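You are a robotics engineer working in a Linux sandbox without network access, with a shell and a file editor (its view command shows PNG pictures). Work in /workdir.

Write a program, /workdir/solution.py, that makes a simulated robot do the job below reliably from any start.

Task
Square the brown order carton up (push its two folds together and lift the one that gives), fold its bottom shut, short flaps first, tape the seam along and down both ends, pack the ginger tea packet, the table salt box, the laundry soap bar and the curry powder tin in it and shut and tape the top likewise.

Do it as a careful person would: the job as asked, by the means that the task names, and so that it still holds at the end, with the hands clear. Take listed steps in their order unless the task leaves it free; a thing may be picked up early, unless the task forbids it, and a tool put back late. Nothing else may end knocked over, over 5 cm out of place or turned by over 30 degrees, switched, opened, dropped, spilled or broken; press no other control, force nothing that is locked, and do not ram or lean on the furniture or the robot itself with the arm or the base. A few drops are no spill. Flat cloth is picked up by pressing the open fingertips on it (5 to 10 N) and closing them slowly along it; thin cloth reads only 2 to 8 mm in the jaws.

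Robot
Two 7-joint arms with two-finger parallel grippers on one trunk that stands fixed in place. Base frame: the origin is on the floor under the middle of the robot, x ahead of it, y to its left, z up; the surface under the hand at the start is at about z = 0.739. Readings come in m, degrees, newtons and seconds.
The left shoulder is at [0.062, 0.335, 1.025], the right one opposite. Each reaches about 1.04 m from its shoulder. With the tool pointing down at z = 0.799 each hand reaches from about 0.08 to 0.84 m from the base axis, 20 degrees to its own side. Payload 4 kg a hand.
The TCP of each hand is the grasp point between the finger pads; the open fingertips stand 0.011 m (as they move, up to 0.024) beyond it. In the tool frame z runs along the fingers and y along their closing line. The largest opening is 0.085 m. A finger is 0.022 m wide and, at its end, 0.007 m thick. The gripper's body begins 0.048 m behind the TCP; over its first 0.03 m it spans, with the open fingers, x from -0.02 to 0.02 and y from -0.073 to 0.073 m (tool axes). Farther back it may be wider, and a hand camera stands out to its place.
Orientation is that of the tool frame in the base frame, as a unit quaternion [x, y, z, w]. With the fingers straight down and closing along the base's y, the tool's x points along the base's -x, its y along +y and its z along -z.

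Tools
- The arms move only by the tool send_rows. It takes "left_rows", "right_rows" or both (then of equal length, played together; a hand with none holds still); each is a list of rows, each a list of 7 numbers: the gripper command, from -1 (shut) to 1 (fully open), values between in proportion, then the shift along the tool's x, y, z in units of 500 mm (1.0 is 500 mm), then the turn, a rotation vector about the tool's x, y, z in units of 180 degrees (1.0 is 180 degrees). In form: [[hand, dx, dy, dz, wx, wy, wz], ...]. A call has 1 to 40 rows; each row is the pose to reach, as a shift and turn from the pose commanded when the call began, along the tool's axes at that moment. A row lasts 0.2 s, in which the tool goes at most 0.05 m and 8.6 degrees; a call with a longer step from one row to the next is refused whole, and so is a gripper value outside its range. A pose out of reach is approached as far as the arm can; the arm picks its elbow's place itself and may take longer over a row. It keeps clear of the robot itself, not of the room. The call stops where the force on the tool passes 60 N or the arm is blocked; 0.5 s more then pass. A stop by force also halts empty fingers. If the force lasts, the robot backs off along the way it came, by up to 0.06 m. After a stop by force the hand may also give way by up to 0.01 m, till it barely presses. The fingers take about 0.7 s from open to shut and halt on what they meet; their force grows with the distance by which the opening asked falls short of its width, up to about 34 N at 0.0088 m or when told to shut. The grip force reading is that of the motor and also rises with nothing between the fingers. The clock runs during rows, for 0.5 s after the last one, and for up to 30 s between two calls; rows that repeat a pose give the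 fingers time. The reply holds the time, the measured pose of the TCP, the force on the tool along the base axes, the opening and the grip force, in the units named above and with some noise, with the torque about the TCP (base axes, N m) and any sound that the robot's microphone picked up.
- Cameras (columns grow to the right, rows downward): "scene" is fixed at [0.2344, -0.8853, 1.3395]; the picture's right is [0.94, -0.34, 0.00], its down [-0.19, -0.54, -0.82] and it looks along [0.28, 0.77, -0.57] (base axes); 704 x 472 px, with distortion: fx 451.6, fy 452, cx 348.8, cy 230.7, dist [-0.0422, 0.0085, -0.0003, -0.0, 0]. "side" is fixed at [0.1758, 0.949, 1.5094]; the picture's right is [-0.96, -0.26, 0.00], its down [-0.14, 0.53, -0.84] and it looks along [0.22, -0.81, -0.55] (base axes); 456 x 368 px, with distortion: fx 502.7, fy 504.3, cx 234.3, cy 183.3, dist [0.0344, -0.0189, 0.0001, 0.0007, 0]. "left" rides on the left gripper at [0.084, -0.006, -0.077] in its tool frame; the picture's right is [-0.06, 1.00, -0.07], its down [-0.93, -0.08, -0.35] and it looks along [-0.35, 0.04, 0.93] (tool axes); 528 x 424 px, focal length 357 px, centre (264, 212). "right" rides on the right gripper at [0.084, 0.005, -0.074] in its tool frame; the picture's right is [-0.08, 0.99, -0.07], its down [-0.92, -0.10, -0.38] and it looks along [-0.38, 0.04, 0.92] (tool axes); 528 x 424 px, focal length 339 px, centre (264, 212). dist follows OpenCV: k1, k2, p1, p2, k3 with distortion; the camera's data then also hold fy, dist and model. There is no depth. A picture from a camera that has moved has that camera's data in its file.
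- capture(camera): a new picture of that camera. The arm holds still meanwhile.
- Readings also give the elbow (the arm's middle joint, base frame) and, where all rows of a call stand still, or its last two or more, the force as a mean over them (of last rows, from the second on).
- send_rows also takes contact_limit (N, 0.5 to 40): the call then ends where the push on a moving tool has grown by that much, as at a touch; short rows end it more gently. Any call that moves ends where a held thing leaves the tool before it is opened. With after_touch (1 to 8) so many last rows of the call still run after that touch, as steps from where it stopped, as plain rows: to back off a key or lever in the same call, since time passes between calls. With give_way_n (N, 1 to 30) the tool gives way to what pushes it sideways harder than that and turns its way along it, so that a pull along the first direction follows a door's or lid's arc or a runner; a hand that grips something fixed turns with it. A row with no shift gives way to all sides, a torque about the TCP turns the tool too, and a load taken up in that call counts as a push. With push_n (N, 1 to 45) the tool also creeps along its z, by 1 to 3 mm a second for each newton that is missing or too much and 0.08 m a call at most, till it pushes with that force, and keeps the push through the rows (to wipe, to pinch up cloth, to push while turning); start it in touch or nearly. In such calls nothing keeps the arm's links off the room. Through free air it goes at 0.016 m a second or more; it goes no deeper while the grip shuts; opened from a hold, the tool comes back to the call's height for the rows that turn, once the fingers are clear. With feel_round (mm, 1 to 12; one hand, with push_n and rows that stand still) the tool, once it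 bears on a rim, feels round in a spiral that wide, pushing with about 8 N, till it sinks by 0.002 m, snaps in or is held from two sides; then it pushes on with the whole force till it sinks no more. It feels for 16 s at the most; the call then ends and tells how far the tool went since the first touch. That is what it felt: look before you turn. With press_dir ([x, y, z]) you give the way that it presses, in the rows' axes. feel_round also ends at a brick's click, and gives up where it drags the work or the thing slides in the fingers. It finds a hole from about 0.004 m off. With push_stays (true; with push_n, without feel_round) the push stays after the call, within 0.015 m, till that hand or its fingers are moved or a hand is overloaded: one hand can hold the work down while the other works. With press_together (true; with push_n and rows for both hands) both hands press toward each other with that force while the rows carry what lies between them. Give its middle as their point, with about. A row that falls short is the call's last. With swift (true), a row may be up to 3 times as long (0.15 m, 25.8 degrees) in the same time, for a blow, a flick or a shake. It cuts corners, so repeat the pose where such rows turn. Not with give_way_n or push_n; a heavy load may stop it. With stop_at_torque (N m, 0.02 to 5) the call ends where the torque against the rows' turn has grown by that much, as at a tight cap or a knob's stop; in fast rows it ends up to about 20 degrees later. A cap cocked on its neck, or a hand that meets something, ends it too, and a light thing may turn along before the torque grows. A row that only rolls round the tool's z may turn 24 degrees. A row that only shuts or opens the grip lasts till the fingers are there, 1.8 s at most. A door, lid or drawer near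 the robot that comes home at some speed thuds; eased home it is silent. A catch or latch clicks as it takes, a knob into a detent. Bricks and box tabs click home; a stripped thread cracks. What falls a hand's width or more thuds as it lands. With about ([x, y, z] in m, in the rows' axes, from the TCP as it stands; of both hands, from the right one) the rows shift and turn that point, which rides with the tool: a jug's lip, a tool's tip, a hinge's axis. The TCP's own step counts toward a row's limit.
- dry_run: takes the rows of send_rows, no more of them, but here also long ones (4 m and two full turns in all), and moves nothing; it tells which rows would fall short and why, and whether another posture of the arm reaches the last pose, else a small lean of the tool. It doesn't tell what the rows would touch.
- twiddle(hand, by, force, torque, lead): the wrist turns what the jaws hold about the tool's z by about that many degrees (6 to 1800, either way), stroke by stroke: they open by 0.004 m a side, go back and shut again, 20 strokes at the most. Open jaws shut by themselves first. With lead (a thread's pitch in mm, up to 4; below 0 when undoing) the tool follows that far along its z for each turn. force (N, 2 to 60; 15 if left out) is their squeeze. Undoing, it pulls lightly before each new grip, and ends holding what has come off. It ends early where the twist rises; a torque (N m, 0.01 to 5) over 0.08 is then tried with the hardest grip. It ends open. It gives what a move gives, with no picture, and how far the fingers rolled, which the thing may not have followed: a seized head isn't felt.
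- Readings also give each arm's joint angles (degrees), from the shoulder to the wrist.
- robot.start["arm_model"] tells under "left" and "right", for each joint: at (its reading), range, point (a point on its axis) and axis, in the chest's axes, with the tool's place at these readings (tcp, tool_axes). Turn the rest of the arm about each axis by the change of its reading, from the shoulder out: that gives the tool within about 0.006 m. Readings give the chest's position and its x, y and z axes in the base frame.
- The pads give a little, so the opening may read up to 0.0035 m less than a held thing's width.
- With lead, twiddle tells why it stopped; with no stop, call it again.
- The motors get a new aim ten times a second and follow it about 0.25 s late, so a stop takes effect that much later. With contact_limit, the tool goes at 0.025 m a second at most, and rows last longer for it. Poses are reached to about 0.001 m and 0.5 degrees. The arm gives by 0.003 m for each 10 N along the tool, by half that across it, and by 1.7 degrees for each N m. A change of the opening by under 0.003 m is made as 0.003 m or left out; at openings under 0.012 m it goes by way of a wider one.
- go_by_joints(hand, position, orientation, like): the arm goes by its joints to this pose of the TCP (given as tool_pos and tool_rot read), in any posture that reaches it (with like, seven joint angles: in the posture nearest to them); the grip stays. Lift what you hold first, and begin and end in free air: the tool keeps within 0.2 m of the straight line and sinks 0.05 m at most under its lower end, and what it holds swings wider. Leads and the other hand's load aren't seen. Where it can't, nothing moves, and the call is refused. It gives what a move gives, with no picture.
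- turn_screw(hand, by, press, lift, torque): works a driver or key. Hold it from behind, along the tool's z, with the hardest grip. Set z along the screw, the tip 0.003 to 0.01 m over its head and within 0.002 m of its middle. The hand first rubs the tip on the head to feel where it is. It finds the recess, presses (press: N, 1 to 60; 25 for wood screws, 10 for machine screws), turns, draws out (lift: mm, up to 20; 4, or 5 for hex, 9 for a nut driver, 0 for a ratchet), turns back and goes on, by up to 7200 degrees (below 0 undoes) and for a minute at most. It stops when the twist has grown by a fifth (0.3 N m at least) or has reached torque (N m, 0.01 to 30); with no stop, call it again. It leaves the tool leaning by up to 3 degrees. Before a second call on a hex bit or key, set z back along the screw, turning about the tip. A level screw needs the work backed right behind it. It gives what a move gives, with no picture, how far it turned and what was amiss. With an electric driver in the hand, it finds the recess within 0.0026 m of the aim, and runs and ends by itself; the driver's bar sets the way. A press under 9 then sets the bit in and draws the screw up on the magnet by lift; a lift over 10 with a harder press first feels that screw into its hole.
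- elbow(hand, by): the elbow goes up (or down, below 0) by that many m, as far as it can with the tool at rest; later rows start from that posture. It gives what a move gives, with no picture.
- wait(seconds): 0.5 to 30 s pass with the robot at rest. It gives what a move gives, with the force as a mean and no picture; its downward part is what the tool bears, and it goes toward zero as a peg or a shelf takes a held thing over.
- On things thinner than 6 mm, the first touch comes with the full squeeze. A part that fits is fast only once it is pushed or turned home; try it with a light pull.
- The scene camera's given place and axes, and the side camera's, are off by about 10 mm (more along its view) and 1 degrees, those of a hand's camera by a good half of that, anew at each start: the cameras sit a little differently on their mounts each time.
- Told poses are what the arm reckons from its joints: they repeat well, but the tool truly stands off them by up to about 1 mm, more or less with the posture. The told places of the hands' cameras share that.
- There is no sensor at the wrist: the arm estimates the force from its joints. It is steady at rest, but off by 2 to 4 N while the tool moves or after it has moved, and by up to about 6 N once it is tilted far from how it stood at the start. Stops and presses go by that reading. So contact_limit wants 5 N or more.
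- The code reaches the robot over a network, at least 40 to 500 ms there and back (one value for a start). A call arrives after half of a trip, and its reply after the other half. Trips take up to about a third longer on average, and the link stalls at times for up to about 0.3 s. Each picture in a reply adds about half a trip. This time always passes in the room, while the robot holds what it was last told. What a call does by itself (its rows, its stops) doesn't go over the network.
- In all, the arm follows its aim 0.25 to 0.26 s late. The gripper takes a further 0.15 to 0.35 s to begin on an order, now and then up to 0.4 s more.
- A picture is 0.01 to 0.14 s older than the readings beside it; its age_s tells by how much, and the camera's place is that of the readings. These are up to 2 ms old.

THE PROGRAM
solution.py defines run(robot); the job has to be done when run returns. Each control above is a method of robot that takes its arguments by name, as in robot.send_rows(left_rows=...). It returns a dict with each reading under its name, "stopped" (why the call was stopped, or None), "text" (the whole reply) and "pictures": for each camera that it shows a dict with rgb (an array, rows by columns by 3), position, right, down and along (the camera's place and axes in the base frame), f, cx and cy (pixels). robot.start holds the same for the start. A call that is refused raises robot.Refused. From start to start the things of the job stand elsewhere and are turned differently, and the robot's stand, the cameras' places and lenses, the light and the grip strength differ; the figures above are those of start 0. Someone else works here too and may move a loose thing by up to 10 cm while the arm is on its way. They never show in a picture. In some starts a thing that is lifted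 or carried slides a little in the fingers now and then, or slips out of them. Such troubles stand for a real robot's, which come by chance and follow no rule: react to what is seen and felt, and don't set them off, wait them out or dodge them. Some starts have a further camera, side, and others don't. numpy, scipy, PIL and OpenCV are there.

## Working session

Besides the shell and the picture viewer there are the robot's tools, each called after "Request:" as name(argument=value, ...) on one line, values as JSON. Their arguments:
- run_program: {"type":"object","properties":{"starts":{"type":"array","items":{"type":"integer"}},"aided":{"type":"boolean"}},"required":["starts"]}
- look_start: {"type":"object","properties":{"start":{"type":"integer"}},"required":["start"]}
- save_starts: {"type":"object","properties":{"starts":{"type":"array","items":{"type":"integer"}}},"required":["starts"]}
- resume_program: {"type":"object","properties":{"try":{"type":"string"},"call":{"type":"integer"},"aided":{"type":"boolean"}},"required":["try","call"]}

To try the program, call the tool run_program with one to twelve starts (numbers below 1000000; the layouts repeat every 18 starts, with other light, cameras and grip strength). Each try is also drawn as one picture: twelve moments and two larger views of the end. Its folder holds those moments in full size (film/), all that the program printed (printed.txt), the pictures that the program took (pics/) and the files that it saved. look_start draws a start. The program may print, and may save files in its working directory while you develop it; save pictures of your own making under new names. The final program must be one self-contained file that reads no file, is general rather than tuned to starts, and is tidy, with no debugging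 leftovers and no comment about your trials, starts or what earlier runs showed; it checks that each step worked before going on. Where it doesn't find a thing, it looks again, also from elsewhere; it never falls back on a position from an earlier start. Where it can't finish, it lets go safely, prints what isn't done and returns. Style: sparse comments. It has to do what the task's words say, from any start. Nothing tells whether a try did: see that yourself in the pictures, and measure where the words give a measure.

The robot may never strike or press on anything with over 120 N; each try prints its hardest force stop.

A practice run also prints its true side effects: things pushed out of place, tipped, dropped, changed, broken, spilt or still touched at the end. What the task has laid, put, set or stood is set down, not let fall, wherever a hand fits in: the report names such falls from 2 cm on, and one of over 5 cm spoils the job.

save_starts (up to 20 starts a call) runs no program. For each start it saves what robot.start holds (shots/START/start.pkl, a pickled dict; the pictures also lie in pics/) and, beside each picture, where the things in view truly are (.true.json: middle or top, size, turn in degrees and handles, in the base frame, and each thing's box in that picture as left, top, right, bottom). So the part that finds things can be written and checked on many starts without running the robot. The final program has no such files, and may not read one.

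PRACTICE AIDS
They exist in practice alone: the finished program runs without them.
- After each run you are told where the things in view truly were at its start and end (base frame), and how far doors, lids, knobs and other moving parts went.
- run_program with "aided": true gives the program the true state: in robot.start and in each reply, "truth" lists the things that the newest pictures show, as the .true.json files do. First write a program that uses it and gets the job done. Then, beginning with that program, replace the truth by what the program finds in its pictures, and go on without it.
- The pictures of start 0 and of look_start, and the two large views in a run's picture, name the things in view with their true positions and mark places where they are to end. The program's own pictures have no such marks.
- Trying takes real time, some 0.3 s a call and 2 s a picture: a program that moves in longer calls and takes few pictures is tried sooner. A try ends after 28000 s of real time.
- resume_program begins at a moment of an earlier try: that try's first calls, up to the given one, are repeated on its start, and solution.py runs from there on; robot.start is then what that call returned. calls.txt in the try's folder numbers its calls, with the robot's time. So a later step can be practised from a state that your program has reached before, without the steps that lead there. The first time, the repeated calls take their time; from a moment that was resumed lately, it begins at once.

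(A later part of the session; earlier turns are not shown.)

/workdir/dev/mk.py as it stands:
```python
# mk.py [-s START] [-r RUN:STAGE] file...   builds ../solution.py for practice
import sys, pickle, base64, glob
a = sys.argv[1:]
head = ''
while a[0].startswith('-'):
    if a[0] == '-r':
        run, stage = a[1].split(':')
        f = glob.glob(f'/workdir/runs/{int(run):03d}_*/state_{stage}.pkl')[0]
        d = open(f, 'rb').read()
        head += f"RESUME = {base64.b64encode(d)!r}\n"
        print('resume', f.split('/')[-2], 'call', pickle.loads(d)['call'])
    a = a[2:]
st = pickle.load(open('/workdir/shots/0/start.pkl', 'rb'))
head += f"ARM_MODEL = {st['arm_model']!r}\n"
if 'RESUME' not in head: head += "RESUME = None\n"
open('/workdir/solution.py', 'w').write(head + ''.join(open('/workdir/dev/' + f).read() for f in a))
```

View /workdir/v/a.png

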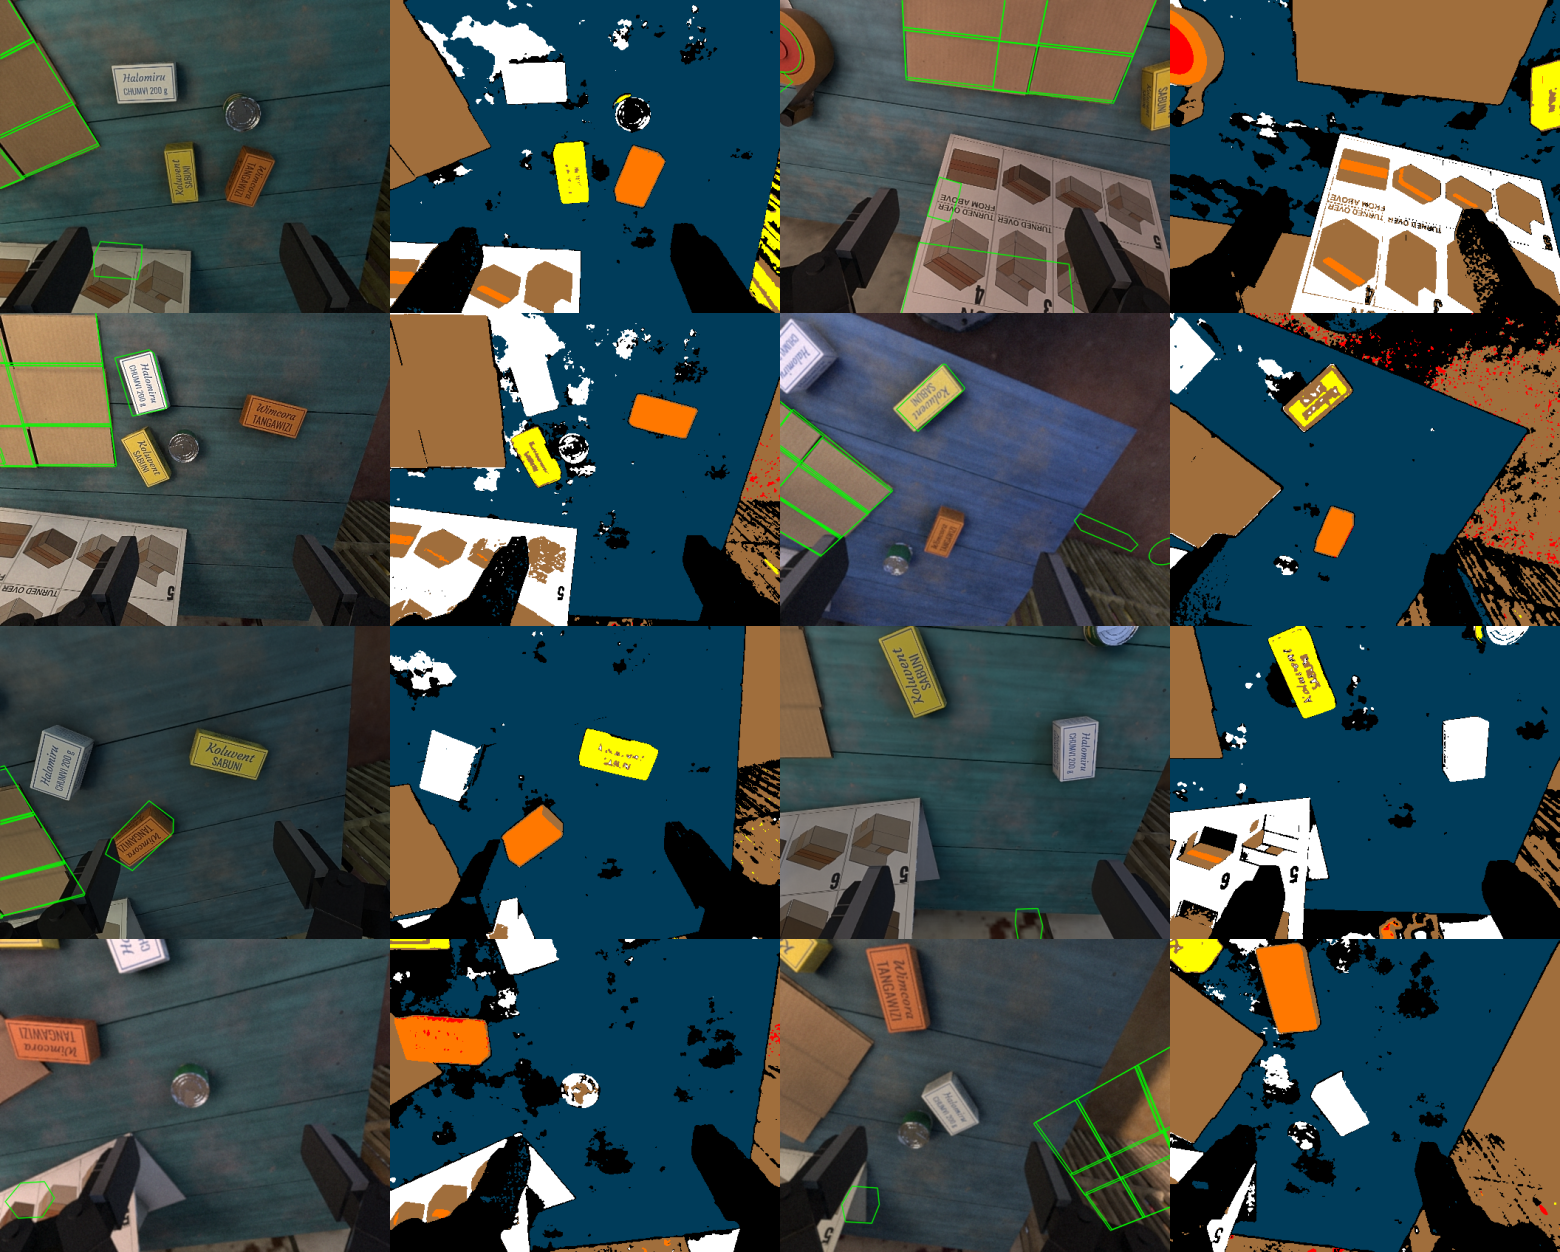

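```bash
cd /workdir && wc -l src/*.py dev/*.py && cat mk.py
```

```text
   236 src/a_geo.py
   164 src/b_bot.py
   309 src/c_eyes.py
   385 src/d_job.py
   954 dev/_sol.py
  1256 dev/_vis.py
   115 dev/base.py
    71 dev/dbg.py
    19 dev/e1.py
    32 dev/e2.py
    16 dev/e3.py
    25 dev/e4.py
    39 dev/e5.py
    28 dev/e6.py
    29 dev/e7.py
    50 dev/e8.py
    37 dev/e9.py
    47 dev/fake.py
    18 dev/gun0.py
   157 dev/hook.py
    72 dev/kin.py
    24 dev/lay.py
    16 dev/mk.py
    19 dev/mont.py
     7 dev/off.py
    29 dev/rect.py
    80 dev/stub.py
    10 dev/sumfake.py
    22 dev/top.py
    21 dev/vis.py
  4287 total
#!/usr/bin/env python3
# mk.py [-r RUN[:START]:STAGE] [-l LAST] [-w cam,stage,...] [-v] [-f] [extra files]   (-v real vision, -f final)
import sys, base64, glob
a = sys.argv[1:]
resume, last, watch, eyes, final, out = None, 99, [], 'src/c_eyes.py', False, 'solution.py'
while a and a[0].startswith('-'):
    k = a.pop(0)
    if k == '-r':
        run, stage = a.pop(0).split(':')
        f = glob.glob(f'/workdir/runs/{int(run):03d}_*/**/state_{stage}_*.pkl', recursive=True)[0]
        resume = base64.b64encode(open(f, 'rb').read())
        print('resume', f)
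    if k == '-l': last = int(a.pop(0))
    if k == '-w': watch = a.pop(0).split(',')
    if k == '-s': eyes = 'dev/stub.py'
    if k == '-f': final, eyes = True, 'src/c_eyes.py'
    if k == '-o': out = a.pop(0)
s = ''.join(open('/workdir/' + f).read() for f in ['src/a_geo.py', 'src/b_bot.py', eyes, 'src/d_job.py'])
if not final:
    src = s.split('\n')
    s += f'\nRESUME = {resume!r}\nLAST = {last}\nWATCH = {watch!r}\nSOURCE = {src!r} + [""] * 999\n' + open('/workdir/dev/hook.py').read()
    s += ''.join(open('/workdir/' + f).read() for f in a)
open('/workdir/' + out, 'w').write(s)
```

```bash
cd /workdir && cat src/a_geo.py src/b_bot.py
```

```text
"""Erects, tapes, packs and seals the order carton. Lengths are in metres, angles in degrees."""
import itertools
import math

import cv2
import numpy as np
from scipy.optimize import least_squares
from scipy.spatial.transform import Rotation

X, Y, Z = np.eye(3)
HANDS = ('left', 'right')
OPEN = 0.085
WIDE, SHUT = dict.fromkeys(HANDS, OPEN), dict.fromkeys(HANDS, 0.0)

# Carton, measured from its middle to the middle of the board.
HALF_LENGTH, HALF_WIDTH = 0.107, 0.0765
SHORT_HINGE, LONG_HINGE = 0.047, 0.051
FLAP, SKIN = 0.076, 0.002
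FLAT_MIDDLE = 0.0065

GOODS = {
    'ginger tea packet': (0.095, 0.050, 0.036),
    'table salt box': (0.085, 0.052, 0.040),
    'laundry soap bar': (0.100, 0.046, 0.034),
    'curry powder tin': (0.050, 0.050, 0.042),
}
TIN = 'curry powder tin'
CARTON, GUN, LEAFLET = 'brown order carton', 'red tape gun', 'carton leaflet'

# Tape gun in its own axes: x to the nose, y to the side of the roll, z off the steel plate.
GUN_SIZE = (0.307, 0.125, 0.058)
HANDLE = np.array([-0.044, -0.018, 0.0])
GUN_GRIP = (-0.087, -0.018, 0.0), (0.132, 0.020, 0.030)
ROLL = np.array([0.036, 0.009, 0.0])
HUB, HUB_RADIUS = ROLL + Z * 0.025, 0.037
ROLLER, ROLLER_RADIUS = np.array([0.1415, -0.050, 0.0]), 0.012
GUN_SPHERES = [(0.036, 0.009, 0, 0.056), (0.13, -0.04, 0, 0.03), (0.09, -0.03, 0, 0.035), (-0.135, -0.018, 0, 0.022),
               (-0.09, -0.018, 0, 0.022)]

HANDY = np.array([0.47, -0.12])     # where both hands work best
ELBOW_ROOM = 0.17
TAB = 0.06                          # tape down each end
# How far the hands aim past a surface; the give of the arms turns that into a push.
CLAMP, HOLD_DOWN, WALL_PRESS, TOP_PRESS = 0.005, 0.007, 0.008, 0.004


class Trouble(Exception):
    pass


def unit(v):
    v = np.asarray(v, float)
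    return v / np.linalg.norm(v)


def cos_sin(deg):
    return math.cos(math.radians(deg)), math.sin(math.radians(deg))


def swung(a, b, deg):
    c, s = cos_sin(deg)
    return a * c + b * s


def turn(axis, deg):
    return cv2.Rodrigues(unit(axis) * math.radians(deg))[0]


def heading(v):
    return math.degrees(math.atan2(v[1], v[0]))


def wrap(deg, period=360):
    return (deg + period / 2) % period - period / 2


def frame(z, x):
    z = unit(z)
    x = unit(x - z * np.dot(x, z))
    return np.column_stack([x, np.cross(z, x), z])


def angle(a, b):
    return math.degrees(math.acos(np.clip((np.trace(a.T @ b) - 1) / 2, -1, 1)))


def blend(a, b, s):
    twist = Rotation.from_matrix(a[1].T @ b[1]).as_rotvec()
    return a[0] + s * (b[0] - a[0]), a[1] @ cv2.Rodrigues(s * twist)[0]


def shifted(pose, by):
    return pose[0] + by, pose[1]


def carried(pose, about, to, R):
    return to + R @ (pose[0] - about), R @ pose[1]


def by_hand(steps):
    steps = steps if isinstance(steps, list) else [steps]
    return {h: [step[h] for step in steps] for h in steps[0]}


def raised(step, by):
    return {h: shifted(pose, Z * by) for h, pose in step.items()}


def only(hand, steps):
    return [{hand: step[hand]} for step in steps]


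def other(hand):
    return HANDS[hand == 'left']


def tip_length(gap):
    return float(np.interp(gap, [0, 0.03, 0.05, 0.07, OPEN], [0.024, 0.0232, 0.0212, 0.0168, 0.011]))


def touching(R, point, *normals, gap=0.0, finger=0):
    """Tool pose at which the fingertips (or the one on that side of the tool) touch planes through a point."""
    thick = 0.0035 if finger else gap / 2 + 0.007
    stand_off = sum(n * (abs(R[:, 0] @ n) * 0.011 + abs(R[:, 1] @ n) * thick) for n in normals)
    return point + stand_off - R @ [0, finger * (gap / 2 + thick), tip_length(gap)], R


def on_flap(R, hinge, out, fold, reach, **fingers):
    """Tool pose that holds an upright flap folded that far, away from the side `out`."""
    normal = swung(out, Z, fold)
    return touching(R, hinge + swung(Z, -out, fold) * reach + normal * SKIN, normal, **fingers)


def gun_grasp(slope):
    """Pose of the tool in the gun's axes, and the gun's spheres in the tool's."""
    R = frame(swung(X, -Z, slope), X)
    return (HANDLE, R), [(*(R.T @ (np.array(p) - HANDLE)), radius) for *p, radius in GUN_SPHERES]


class Box:
    def __init__(self, centre, R, size):
        self.centre, self.R, self.half = np.array(centre, float), R, np.array(size) / 2

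    def but(self, **changes):
        return Box(**{'centre': self.centre, 'R': self.R, 'size': 2 * self.half, **changes})

    def distance(self, points):
        q = np.abs((points - self.centre) @ self.R) - self.half
        return np.linalg.norm(np.maximum(q, 0), axis=-1) + np.minimum(q.max(-1), 0)


class Carton(Box):
    """Axes: along the seam, across it, bottom to top. folds: of the (short, long) flaps at the bottom and the top."""

    def __init__(self, centre, R, corner=90, folds=((0, 0), (0, 0))):
        self.corner, self.folds = corner, folds
        super().__init__(centre, R, 2 * np.abs(self.panels()).max((0, 1)) + 2 * SKIN)

    def but(self, **changes):
        return Carton(**{'centre': self.centre, 'R': self.R, 'corner': self.corner, 'folds': self.folds, **changes})

    def panels(self):
        length, width = X * HALF_LENGTH, swung(-X, Y, self.corner) * HALF_WIDTH
        quads = []
        for kind, (middle, half, hinge) in enumerate([(length, width, SHORT_HINGE), (width, -length, LONG_HINGE)]):
            inward = unit(np.cross(Z, half))
            spans = [(-Z * hinge, Z * hinge)]
            spans += [(end * hinge, end * hinge + swung(end, inward, fold[kind]) * FLAP)
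                      for end, fold in zip((-Z, Z), self.folds)]
            quads += [[middle + a - half, middle + a + half, middle + b + half, middle + b - half] for a, b in spans]
        return np.concatenate([quads, np.array(quads) * [-1, -1, 1]])


class Arm:
    """Shoulder, elbow and wrist model of one arm, to tell how well it reaches a chain of poses."""
    SWIVELS = np.arange(-40, 91, 10)
    LIMITS = np.array([175, 126, 175, 145, 175, 117, 175.0])

    def __init__(self, hand, start):
        model = start['arm_model'][hand]
        points = np.array(model['point']) + start['chest position']
        self.side = 1 if hand == 'left' else -1
        self.shoulder = np.r_[points[0, :2], points[1, 2]]
        self.upper = np.linalg.norm(points[3] - points[1])
        self.fore = np.linalg.norm(points[5] - points[3])
        self.hand = np.linalg.norm(np.array(model['tcp']) - model['point'][5])

    def orientation(self, q):
        s = self.side
        return (turn(Z, -s * q[0]) @ turn(Y, q[1]) @ turn(Z, s * q[2]) @ turn(Y, q[3])
                @ turn(Z, s * q[4]) @ turn(Y, q[5]) @ turn(Z, s * q[6] + 180))

    def postures(self, poses):
        """Joint angles, elbow places and degrees of room for each pose and each swivel of the elbow."""
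        def euler(M):
            return np.degrees([np.arctan2(M[..., 1, 2], M[..., 0, 2]), np.arccos(np.clip(M[..., 2, 2], -1, 1)),
                               np.arctan2(M[..., 2, 1], -M[..., 2, 0])])

        def units(v):
            return v / np.linalg.norm(v, axis=-1, keepdims=True)

        a, b, s = self.upper, self.fore, self.side
        R = np.array([pose[1] for pose in poses])[:, None]
        wrist = np.array([pose[0] for pose in poses])[:, None] - self.hand * R[..., 2] - self.shoulder
        reach = np.linalg.norm(wrist, axis=-1, keepdims=True)
        n, span = wrist / reach, np.clip(reach, a - b + 0.002, a + b - 0.002)
        along = (a * a - b * b + span ** 2) / (2 * span)
        up = units(Z - n * n[..., 2:])
        swivel = np.radians(self.SWIVELS)[None, :, None]
        elbow = n * along + np.sqrt(a * a - along ** 2) * (np.cos(swivel) * up + np.sin(swivel) * s * np.cross(up, n))
        upper, fore = elbow / a, (n * span - elbow) / b
        axis = units(np.cross(upper, fore))
        q1, q2, q3 = euler(np.stack([np.cross(axis, upper), axis, upper], -1))
        q5, q6, q7 = euler(np.stack([np.cross(axis, fore), axis, fore], -2) @ (R * [-1, -1, 1]))
        q4 = np.degrees(np.arccos(np.clip((upper * fore).sum(-1), -1, 1)))
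        q = np.stack([-s * q1, q2, s * q3, q4, s * q5, q6, s * q7], -1)
        room = np.minimum((self.LIMITS - np.abs(q)).min(-1), (a + b - reach[..., 0]) * 500)
        return q, elbow + self.shoulder, np.minimum(room, q6 - 8)

    def plan(self, poses, now=None):
        """Cost, joint angles and elbow places of the chain of postures that keeps most room."""
        q, elbow, room = self.postures(poses)
        own = (np.maximum(0, 22 - room) ** 2 + 500 * np.maximum(0, 5 - room) + 0.03 * (self.SWIVELS - 20) ** 2
               + 1e5 * np.maximum(0, self.shoulder[2] + 0.02 - elbow[..., 2]) ** 2)
        cost = own[0] + (0 if now is None else 1e5 * (np.abs(q[0] - now).max(1) > 130))
        links = []
        for k in range(1, len(poses)):
            jump = np.abs(q[k][:, None] - q[k - 1][None]).max(2)
            total = cost[None] + 0.01 * jump ** 2 + 1e5 * (jump > 130)
            links.append(total.argmin(1))
            cost = own[k] + total.min(1)
        chain = [int(cost.argmin())]
        for link in reversed(links):
            chain.insert(0, int(link[chain[0]]))
        pick = np.arange(len(poses)), chain
        return own[pick].max() + 1e5 * (cost.min() - own[pick].sum() >= 1e5), q[pick], elbow[pick]


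class Bot:
    """Moves the hands through steps (a pose for each hand named) and keeps them clear of the known things."""
    # Spheres (x, y, z, radius) that cover gripper, camera and wrist in the tool's axes.
    BODY = [(0, 0.048, -0.05, 0.022), (0, -0.048, -0.05, 0.022), (0, 0.048, -0.08, 0.024), (0, -0.048, -0.08, 0.024),
            (0, 0, -0.115, 0.04), (0, 0, -0.17, 0.045), (0, 0, -0.24, 0.05), (0, 0, -0.31, 0.06),
            (0.082, 0, -0.096, 0.027), (0.06, 0, -0.164, 0.038), (-0.038, 0, -0.1, 0.022)]

    def __init__(self, robot):
        self.robot = robot
        self.last = robot.start
        self.arm = {h: Arm(h, robot.start) for h in HANDS}
        self.aim = {h: self.pose(h) for h in HANDS}
        self.jaw = {h: self.gap(h) for h in HANDS}
        self.load = {h: [] for h in HANDS}
        self.things = {'trunk': Box((-0.06, 0, 1.1), np.eye(3), (0.08, 0.08, 0.9))}
        self.table = 0.74
        self.heard = ''
        self.adrift = set()

    def pose(self, h):
        return np.array(self.last[h + '_tool_pos']), Rotation.from_quat(self.last[h + '_tool_rot']).as_matrix()

    def gap(self, h):
        return self.last[h + '_finger_gap']

    def force(self, h):
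        return np.array(self.last.get(h + '_mean force') or self.last[h + '_wrist_force'])

    def joints(self, h):
        return np.array(self.last[h + '_joint angles'])

    def spheres(self, h, poses, elbows, gap):
        own = np.array(self.BODY + [(0, s * (gap / 2 + 0.004), z, 0.011) for s in (1, -1)
                                    for z in (-0.02, tip_length(gap) - 0.011)] + self.load[h])
        hand = np.array([p + own[:, :3] @ R.T for p, R in poses])
        wrist, shoulder = hand[:, 7], self.arm[h].shoulder
        links = [wrist + s * (elbows - wrist) for s in (0.25, 0.5, 0.75, 1)]
        links += [elbows + s * (shoulder - elbows) for s in (0.25, 0.5, 0.75, 1)]
        links += [links[-1] - Z * 0.1, links[-1] - Z * 0.2]
        return np.concatenate([hand, np.stack(links, 1)], 1), np.r_[own[:, 3], [0.055] * len(links)]

    def rate(self, steps, jaw=None, skip=(), margin=0.02, onward=False):
        """How awkward these poses are for the joints, and how near they come to things and to each other."""
        cost, bodies, gaps, tracks = 0.0, [], [], by_hand(steps)
        for h, poses in tracks.items():
            resting = all(pose is self.aim[h] for pose in poses)
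            poses = poses[:1] if resting else poses
            strain, _, elbows = self.arm[h].plan(poses, self.joints(h) if onward else None)
            points, radii = self.spheres(h, poses, elbows, (jaw or {}).get(h, self.jaw[h]))
            bodies.append((points, radii))
            if not resting:
                cost += strain
                gaps += [(box.distance(points) - radii).min(1) for name, box in self.things.items() if name not in skip]
                gaps.append((points[..., 2] - radii).min(1) - self.table + margin)
        if len(bodies) == 2:
            (a, ra), (b, rb) = bodies
            gaps.append((np.linalg.norm(a[:, :, None] - b[:, None], axis=3) - ra[:, None] - rb).min((1, 2)))
        return cost + sum(500 * (np.maximum(0, 1 - gap / margin) ** 2).sum() for gap in gaps)

    def best(self, motion, *options, jaw=None, skip=(CARTON,)):
        """The least awkward motion (a list of phases, each a list of steps) among all combinations of the options."""
        return min((motion(*choice) for choice in itertools.product(*options)),
                   key=lambda phases: self.rate(sum(phases, []), jaw, skip))

    def each(self, motion, *options, **rating):
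        """The same for two hands that keep apart anyway, each choosing for itself."""
        left, right = (self.best(motion, [h], *options, **rating) for h in HANDS)
        return [[{**a, **b} for a, b in zip(*phase)] for phase in zip(left, right)]

    def row(self, h, p, R, jaw):
        p0, R0 = self.aim[h]
        turned = Rotation.from_matrix(R0.T @ R).as_rotvec() / math.pi
        return [float(v) for v in (np.clip(2 * jaw / OPEN - 1, -1, 1), *(R0.T @ (p - p0) / 0.5), *turned)]

    def play(self, tracks, **options):
        """Sends rows of (place, orientation, opening). Returns why they ended early, or None."""
        for i in range(0, len(next(iter(tracks.values()))), 40):
            part = {h: track[i:i + 40] for h, track in tracks.items()}
            rows = {h + '_rows': [self.row(h, *r) for r in track] for h, track in part.items()}
            self.last = self.robot.send_rows(**rows, **options)
            self.heard += self.last.get('heard') or ''
            why = self.last['stopped']
            for h, track in part.items():
                self.aim[h], self.jaw[h] = track[-1][:2], track[-1][2]
                p, R = self.pose(h)
                if not why and (np.linalg.norm(p - self.aim[h][0]) > 0.025 or angle(R, self.aim[h][1]) > 10):
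                    why = f'the {h} hand fell short'
            if why:
                self.aim.update({h: self.pose(h) for h in part})
                self.adrift.update(part)
                return why
        return None

    def path(self, steps, pace, deg):
        now, fine = dict(self.aim), []
        for to in steps if isinstance(steps, list) else [steps]:
            n = math.ceil(max(max(np.linalg.norm(to[h][0] - now[h][0]) / pace, angle(now[h][1], to[h][1]) / deg, 1)
                              for h in to))
            fine += [{h: blend(now[h], to[h], (i + 1) / n) for h in to} for i in range(n)]
            now = to
        return fine

    def attempt(self, steps, pace=0.03, deg=8.0, hold=0, jaw=None, **options):
        jaw = {**self.jaw, **(jaw or {})}
        return self.play({h: [(*pose, jaw[h]) for pose in track + track[-1:] * hold]
                          for h, track in by_hand(self.path(steps, pace, deg)).items()}, **options)

    def move(self, steps, **how):
        why = self.attempt(steps, **how)
        if why:
            raise Trouble(why)

    def grip(self, **jaws):
        self.play({h: [(*self.aim[h], gap)] * 2 for h, gap in jaws.items()})

    def route(self, h, poses, height, inward):
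        """Waypoints to the first of these poses, turning the tool the way round that its joints allow."""
        arm, home = self.arm[h], np.array([0.42, self.arm[h].side * 0.3, 0])
        ends = []
        for p, R in (self.aim[h], poses[0]):
            via = p + inward * (home - p)
            ends.append((np.r_[via[:2], max(p[2], height)], R))
        q0 = arm.plan([self.aim[h], ends[0]], self.joints(h))[1][-1]
        q1 = arm.plan([ends[1]] + poses)[1][0]
        n = math.ceil(np.abs(q1 - q0).max() / 30 + 1e-6)
        middle = [(ends[0][0] + s * (ends[1][0] - ends[0][0]), arm.orientation(q0 + s * (q1 - q0)))
                  for s in np.arange(1, n) / n]
        return [ends[0]] + middle + [ends[1], poses[0]]

    def travel(self, steps, jaw=None, skip=()):
        """Takes the hands through free air to the first step, in postures that suit the later ones."""
        todo = by_hand(steps)
        while todo:
            ways = []
            for (h, poses), rise, inward in itertools.product(todo.items(), (0, 0.06, 0.12, 0.2, 0.3), (0, 0.35, 0.8)):
                low = min(self.aim[h][0][2], poses[0][0][2])
                way = [{h: pose} for pose in self.route(h, poses, low + rise, inward)]
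                fine = [{**self.aim, **step} for step in self.path(way, 0.03, 15)]
                ways.append((self.rate(fine, jaw, skip, 0.03, onward=True) + 8 * len(fine), h, way))
            _, h, way = min(ways, key=lambda w: w[0])
            poses = todo.pop(h)
            if self.attempt(way, pace=0.048, deg=8.4, jaw=jaw) or self.joints(h)[5] < 0:
                self.untwist(h, poses)
            self.settle(h, poses[0])

    def settle(self, h, goal):
        """After a stop the robot's aim is only roughly known; in free air the reading tells it."""
        if h in self.adrift:
            self.adrift.discard(h)
            self.aim[h] = self.pose(h)
            self.move({h: goal})

    def untwist(self, h, poses):
        p, R = poses[0]
        try:
            self.last = self.robot.go_by_joints(hand=h, position=(p + Z * 0.05).tolist(),
                                                orientation=Rotation.from_matrix(R).as_quat().tolist(),
                                                like=self.arm[h].plan(poses)[1][0].tolist())
        except self.robot.Refused as refusal:
            raise Trouble(f'the {h} hand cannot get there: {refusal}') from None
        self.aim[h] = self.pose(h)
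        self.move({h: poses[0]})
```

```bash
cd /workdir && cat src/c_eyes.py
```

```text
TEA, SALT, SOAP = list(GOODS)[:3]
# log(red / green), log(green / blue) and their spreads
COLOURS = {CARTON: (0.24, 0.32, 0.09, 0.12), TEA: (0.53, 0.70, 0.10, 0.25), SALT: (0.01, 0.01, 0.08, 0.10),
           SOAP: (0.11, 0.83, 0.09, 0.18), GUN: (0.80, 0.10, 0.17, 0.14)}
MATCH = 0.45
VIEW_DISTANCE = {CARTON: 0.44, GUN: 0.38}


def cuboid(centre, size):
    return np.array(centre) + np.array(list(itertools.product((-0.5, 0.5), repeat=3))) * size


def parts(name, thing):
    """The convex pieces of a thing that show its colour, each as corner points in the base frame."""
    if name == CARTON:
        quads = thing.panels()
        normals = np.cross(quads[:, 1] - quads[:, 0], quads[:, 2] - quads[:, 1])[:, None]
        normals *= SKIN / np.linalg.norm(normals, axis=2, keepdims=True)
        local = np.concatenate([quads + normals, quads - normals], 1)
    elif name == GUN:
        local = [cuboid(*GUN_GRIP), np.array([HUB + swung(X, Y, deg) * HUB_RADIUS for deg in range(0, 360, 10)])]
    else:
        local = [cuboid((0, 0, 0), 2 * thing.half)]
    return [thing.centre + points @ thing.R.T for points in local]


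def fill(mask, outlines, value):
    for points in outlines:
        cv2.fillConvexPoly(mask, cv2.convexHull(np.clip(points * 16, -1e6, 1e6).round().astype(np.int32)), value, shift=4)
    return mask


class Shot:
    """A picture of a hand camera, sorted by colour. `fix` corrects the camera's place and axes."""

    def __init__(self, picture, fix):
        self.rgb, self.fix = picture['rgb'].astype(np.float32), fix
        self.place = np.array(picture['position'])
        self.axes = np.column_stack([picture[k] for k in ('right', 'down', 'along')])
        self.focal, self.middle = picture['f'], np.array([picture['cx'], picture['cy']]) - 0.5
        tone = np.log(cv2.GaussianBlur(self.rgb, (0, 0), 0.8) + 8)
        self.light, self.hue = tone.mean(2), -np.diff(tone, axis=2)
        bluish = (self.hue[..., 0] < -0.1) & (self.hue.sum(2) < -0.15)
        bluish |= bluish.mean() < 0.02
        table = (*np.minimum(np.median(self.hue[bluish], 0), (-0.17, 0.07)), 0.09, 0.11)
        label = np.argmin([(((self.hue - c[:2]) / c[2:]) ** 2).sum(2) for c in (*COLOURS.values(), table)], 0)
        label[self.light < 3.2] = -1
        self.masks = {name: label == k for k, name in enumerate((*COLOURS, 'table'))}
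        bright = self.light > np.median(self.light[bluish]) + 0.2
        self.masks[LEAFLET] = (self.masks[SALT] | self.masks[CARTON]) & bright
        self.masks[SALT] &= bright

    def mask(self, name):
        size = {CARTON: 3, LEAFLET: 9}.get(name, 7)
        return cv2.morphologyEx(self.masks[name].astype(np.float32), cv2.MORPH_CLOSE, np.ones((size, size))) * 2 - 1

    def erase(self, name, thing):
        body = parts(name, thing) if name != GUN else [thing.centre + cuboid(ROLL, (0.11, 0.11, 0.06)) @ thing.R.T]
        covered = fill(np.zeros(self.light.shape, np.uint8), map(self.pixels, body), 1)
        for key in COLOURS.keys() - {name} | {LEAFLET}:
            self.masks[key] &= cv2.dilate(covered, np.ones((5, 5))) == 0

    def pixels(self, points, fix=None):
        fix = self.fix if fix is None else fix
        local = ((points - self.place) @ self.axes - fix[:3]) @ cv2.Rodrigues(fix[3:])[0]
        return self.middle + self.focal * local[..., :2] / np.maximum(local[..., 2:], 0.01)

    def cast(self, points, height):
        eye = self.place + self.axes @ self.fix[:3]
        return eye + (points - eye) * (height - eye[2]) / (points[..., 2:] - eye[2])

    def at(self, image, pixels):
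        return cv2.remap(image, pixels.astype(np.float32), None, cv2.INTER_LINEAR)

    def plan(self, image, centre, reach, cell):
        """The image laid out on a level grid round that point, and the grid."""
        span = np.arange(-round(reach / cell), round(reach / cell) + 1) * cell
        grid = centre + span[:, None, None] * X + span[None, :, None] * Y
        return self.at(image, self.pixels(grid)), grid

    def match(self, name, thing, reach, yaws):
        """Score (1 is a full match) and pose of the best overlap of the thing's outline with its colour."""
        if name == TIN and thing.R[2, 2] > 0.5:
            return self.match_lid(thing, reach)
        size = np.linalg.norm(thing.half) * 1.5 + 0.02
        cell = size / 50
        seen, grid = self.plan(self.mask(name), thing.centre, reach + size, cell)
        far = np.linalg.norm(grid - thing.centre, axis=2) > reach
        found = []
        for yaw in yaws:
            turned = thing.but(R=turn(Z, yaw) @ thing.R)
            outlines = [(self.cast(p, thing.centre[2]) - thing.centre)[:, 1::-1] / cell + 50 for p in parts(name, turned)]
            inside = fill(np.zeros((101, 101), np.float32), outlines, 1)
            rim = cv2.dilate(inside, np.ones((11, 11))) - inside
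            score = cv2.filter2D(seen, -1, 0.65 * inside / inside.sum() - 0.35 * rim / rim.sum()) - 9 * far
            found.append((score.max(), turned.but(centre=grid.reshape(-1, 3)[score.argmax()])))
        return max(found, key=lambda f: f[0])

    def match_lid(self, tin, reach):
        """The tin is known by the rings on its lid."""
        top = tin.centre + Z * tin.half[2]
        light, grid = self.plan(self.light, top, reach, 0.001)
        coloured = self.plan(np.float32(self.masks[GUN] | self.masks[TEA] | self.masks[SOAP]), top, reach, 0.001)[0]
        dx, dy = np.gradient(light)
        slope = (dx + 1j * dy) ** 2 / (dx * dx + dy * dy + 0.03 ** 2)
        span = np.arange(-28, 29)
        spoke = span[:, None] + 1j * span
        rings = np.exp(2j * np.angle(spoke)) * (np.abs(np.abs(spoke) - 20) < 6.5)
        score = (cv2.filter2D(slope.real, -1, rings.real) + cv2.filter2D(slope.imag, -1, rings.imag)) / np.abs(rings).sum()
        score = 2 * score - 2 * cv2.blur(coloured, (35, 35))
        return score.max(), tin.but(centre=grid.reshape(-1, 3)[score.argmax()] - Z * tin.half[2])

    def edges(self, name, thing, window, fix):
        """Points on the thing's outline (as blends of two corners), their normals, where the picture has the edge,
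        and the share of the outline that has one."""
        outlines = [self.pixels(p, fix) for p in parts(name, thing)]
        corners = np.concatenate(outlines)
        samples, first = [], 0
        for points in outlines:
            hull = cv2.convexHull(points.astype(np.float32), returnPoints=False)[:, 0] + first
            first += len(points)
            for i, j in zip(hull, np.roll(hull, -1)):
                n = min(int(np.linalg.norm(corners[j] - corners[i]) / 4), 150)
                samples += [(i, j, (k + 0.5) / n) for k in range(n)]
        i, j, s = (np.array(column) for column in zip(*samples))
        run = corners[j] - corners[i]
        at = corners[i] + run * s[:, None]
        normal = run[:, ::-1] * [1, -1] / np.linalg.norm(run, axis=1, keepdims=True)
        free = fill(np.ones(self.light.shape, np.float32), outlines, 0)
        outer = (self.at(free, at[:, None] + normal[:, None] * [[2], [5]]) > 0.99).all(1)
        offsets = np.arange(-window - 4, window + 5)
        colour = self.at(self.mask(name), at[:, None] + normal[:, None] * offsets[:, None])
        drop = cv2.filter2D(colour, -1, np.array([[1.0] * 4 + [0] + [-1] * 4]) / 8)[:, 4:-4]
        best = (drop - 0.01 * np.abs(offsets[4:-4])).argmax(1)
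        at = at + normal * (best - window)[:, None]
        across = self.at(self.rgb, at[:, None] + normal[:, None] * np.arange(-3, 4)[:, None])
        step = across[:, :1] - across[:, -1:]
        share = np.clip(((across - across[:, -1:]) * step).sum(2) / ((step ** 2).sum(2) + 1), 0, 1)
        at += normal * (share.sum(1, keepdims=True) - 3.5)
        keep = outer & (drop.max(1) > 0.75)
        return i[keep], j[keep], s[keep, None], normal[keep], at[keep], outer.sum()


class Eyes:
    def __init__(self, bot):
        self.bot, self.things = bot, bot.things
        self.fix = {h: np.zeros(6) for h in HANDS}
        self.top = np.zeros((0, 2), np.float32)
        self.mount = {}
        for h in HANDS:
            (p, R), shot = bot.pose(h), Shot(bot.robot.start['pictures'][h], self.fix[h])
            self.mount[h] = R.T @ (shot.place - p), R.T @ shot.axes

    def shoot(self, h):
        return Shot(self.bot.robot.capture(camera=h)['pictures'][h], self.fix[h])

    def viewpoint(self, h, target, distance, slant, veer, roll):
        away = swung(X, Y, heading(target - self.bot.arm[h].shoulder) - veer * self.bot.arm[h].side)
        along = swung(-Z, away, slant)
        place, axes = self.mount[h]
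        R = turn(along, roll) @ frame(along, np.cross(away, Z)) @ turn(X, -3) @ axes.T
        return target - along * distance - R @ place, R

    def view(self, h, target, distance, slants=(0, 12, 25, 40), veers=(0, 30), rolls=(-60, 0, 60), shoot=True):
        bot = self.bot

        def awkward(option):
            pose = self.viewpoint(h, target, distance, *option)
            return bot.rate({**bot.aim, h: pose}, margin=0.06) + 0.2 * angle(pose[1], bot.aim[h][1]) + 3 * option[0]

        pose = self.viewpoint(h, target, distance, *min(itertools.product(slants, veers, rolls), key=awkward))
        bot.travel({h: pose})
        return shoot and self.shoot(h)

    def park(self, h):
        pose = self.viewpoint(h, np.array([0.55, 0.15 if h == 'left' else -0.47, 0.74]), 0.6, 15, 0, 0)
        if np.linalg.norm(pose[0] - self.bot.aim[h][0]) > 0.01:
            self.bot.travel({h: pose})

    def fit(self, name, thing, shots, calibrate=False):
        """Moves the thing's outline onto the edges in the pictures. Returns the share that fits, and the thing."""
        spread = np.array([0.03, 0.03, 15, 10, 10, 10] + ([0.005] * 3 + [0.01] * 3) * 2 * calibrate)

        def model(x):
            moved = {'centre': thing.centre + [x[0], x[1], 0], 'R': turn(Z, x[2]) @ thing.R}
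            if name == CARTON and thing.corner > 20:
                moved['corner'] = thing.corner + x[3]
                moved['folds'] = [np.add(fold, x[4:6] * (fold[1] < 80 and end * thing.R[2, 2] > 0.5))
                                  for end, fold in zip((-1, 1), thing.folds)]
            return thing.but(**moved)

        def fixes(x):
            return [shot.fix + (x[6:12] if shot.fix is self.fix['left'] else x[12:]) if calibrate else shot.fix
                    for shot in shots]

        def misfit(x):
            corners = np.concatenate(parts(name, model(x)))
            gaps = []
            for shot, fix, (i, j, s, normal, at, _) in zip(shots, fixes(x), edges):
                uv = shot.pixels(corners, fix)
                gaps.append(((uv[i] + (uv[j] - uv[i]) * s - at) * normal).sum(1))
            return np.concatenate(gaps)

        x = np.zeros(len(spread))
        for window in (16, 8, 4, 3):
            edges = [shot.edges(name, model(x), window, fix) for shot, fix in zip(shots, fixes(x))]
            for _ in range(3):
                weight = 0.5 / np.hypot(1, misfit(x) * 4 / window)
                x = least_squares(lambda y: np.r_[misfit(y * spread) * weight, y], x / spread, max_nfev=3).x * spread
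        share = (np.abs(misfit(x)) < 2).sum() / max(20, sum(e[-1] for e in edges))
        if calibrate:
            self.fix['left'] += x[6:12]
            self.fix['right'] += x[12:]
        return share, model(x)

    def shapes(self, name):
        """The ways in which a thing can lie on the table."""
        table = self.bot.table
        if name == CARTON:
            return [self.things.get(CARTON) or Carton(Z * (table + FLAT_MIDDLE), frame(X, Y), 2)]
        if name == LEAFLET:
            return [Box(Z * (table + 0.132), frame(swung(Z, X, 27), X), (0.004, 0.42, 0.297))]
        a, b, c = GOODS.get(name, GUN_SIZE)
        sizes = [(a, b, c), (a, c, b), (b, c, a)][:1 if name in (GUN, TIN) else 3]
        return [Box(Z * (table + size[2] / 2), np.eye(3), size) for size in sizes]

    def seek(self, name, shots, near=None):
        """Score and rough pose of the best match in these pictures, near a place or anywhere."""
        yaws = {CARTON: range(-48, 49, 8), LEAFLET: range(-32, 33, 8), GUN: range(0, 360, 8)}.get(name, range(0, 180, 12))
        shape, found = self.shapes(name)[0], []
        for shot in shots:
            middle = shot.cast(shot.place + shot.axes[:, 2], shape.centre[2]) if near is None else near
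            thing = shape.but(centre=np.r_[middle[:2], shape.centre[2]])
            thing = shot.match(name, thing, 0.45 if near is None else 0.14, yaws)[1]
            for _ in range(2):
                score, thing = shot.match(name, thing, 0.05, range(-6, 7, 2))
            found.append((score, thing))
        return max(found, key=lambda f: f[0])

    def search(self, name, shots=()):
        """Looks over the whole table, from more places if need be."""
        shots = list(shots)
        places = [('left', 0.5, 0.1), ('right', 0.5, -0.35), ('right', 0.75, -0.25), ('left', 0.7, 0.25),
                  ('right', 0.65, -0.65), ('left', 0.35, 0.35), ('right', 0.35, -0.6)]
        while True:
            score, thing = self.seek(name, shots) if shots else (0, None)
            if score > MATCH * (0.4 if name == LEAFLET else 1):
                self.things[name] = thing
                return thing
            if not places:
                raise Trouble(f'the {name} is not to be seen')
            h, x, y = places.pop(0)
            self.park(other(h))
            shots = [self.view(h, np.array([x, y, self.bot.table]), 0.55)]
            self.hide_others(name, shots)

    def hide_others(self, name, shots):
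        for shot, big in itertools.product(shots, (CARTON, GUN, LEAFLET)):
            if big in self.things and name not in (big, CARTON):
                shot.erase(big, self.things[big])

    def find(self, name, hands=HANDS):
        """Looks at a thing from near by, and follows it if it is not where it was."""
        angles = {'slants': (25, 35), 'veers': (20, 45)} if len(hands) == 2 else {}
        for _ in range(4):
            known = self.things[name]
            for h in hands:
                self.view(h, known.centre, VIEW_DISTANCE.get(name, 0.25), shoot=False, **angles)
            shots = [self.shoot(h) for h in hands]
            self.hide_others(name, shots)
            score, thing = self.seek(name, shots, known.centre)
            if score < MATCH:
                self.search(name)
                continue
            if name != TIN:
                ways = [shape.but(centre=np.r_[thing.centre[:2], shape.centre[2]], R=thing.R) for shape in self.shapes(name)]
                score, thing = max((self.fit(name, way, shots) for way in ways), key=lambda f: f[0])
            self.things[name] = thing
            if score > MATCH and np.linalg.norm(thing.centre - known.centre) < 0.04:
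                return thing
        raise Trouble(f'the {name} does not look as it should')

    def to_edge(self, points):
        return np.array([cv2.pointPolygonTest(self.top, (float(p[0]), float(p[1])), True) for p in points])

    def survey(self, shots):
        """Finds the table top and all things on it."""
        seen = 0
        for shot in shots:
            mask, grid = shot.plan(np.float32(shot.masks['table']), np.array([0.6, -0.15, self.bot.table]), 0.8, 0.005)
            seen = np.maximum(seen, mask)
        seen = cv2.morphologyEx(np.uint8(cv2.blur(seen, (3, 3)) > 0.5), cv2.MORPH_OPEN, np.ones((7, 7)))
        top = max(cv2.findContours(seen, cv2.RETR_EXTERNAL, cv2.CHAIN_APPROX_SIMPLE)[0], key=cv2.contourArea)[:, 0]
        self.top = cv2.convexHull(np.float32(grid[top[:, 1], top[:, 0], :2]))
        for name in (CARTON, GUN, LEAFLET, *GOODS):
            self.hide_others(name, shots)
            self.search(name, shots)

    def calibrate(self):
        """Sees the flat carton with each camera turned two ways, which tells how the cameras sit on the hands."""
        shots = []
        for h in HANDS:
            shots += [self.view(h, self.things[CARTON].centre, 0.44, rolls=(roll,)) for roll in (-70, 70)]
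            self.park(h)
        flat = self.seek(CARTON, shots, self.things[CARTON].centre)[1]
        share, self.things[CARTON] = self.fit(CARTON, flat, shots, calibrate=True)
        return share, shots
```

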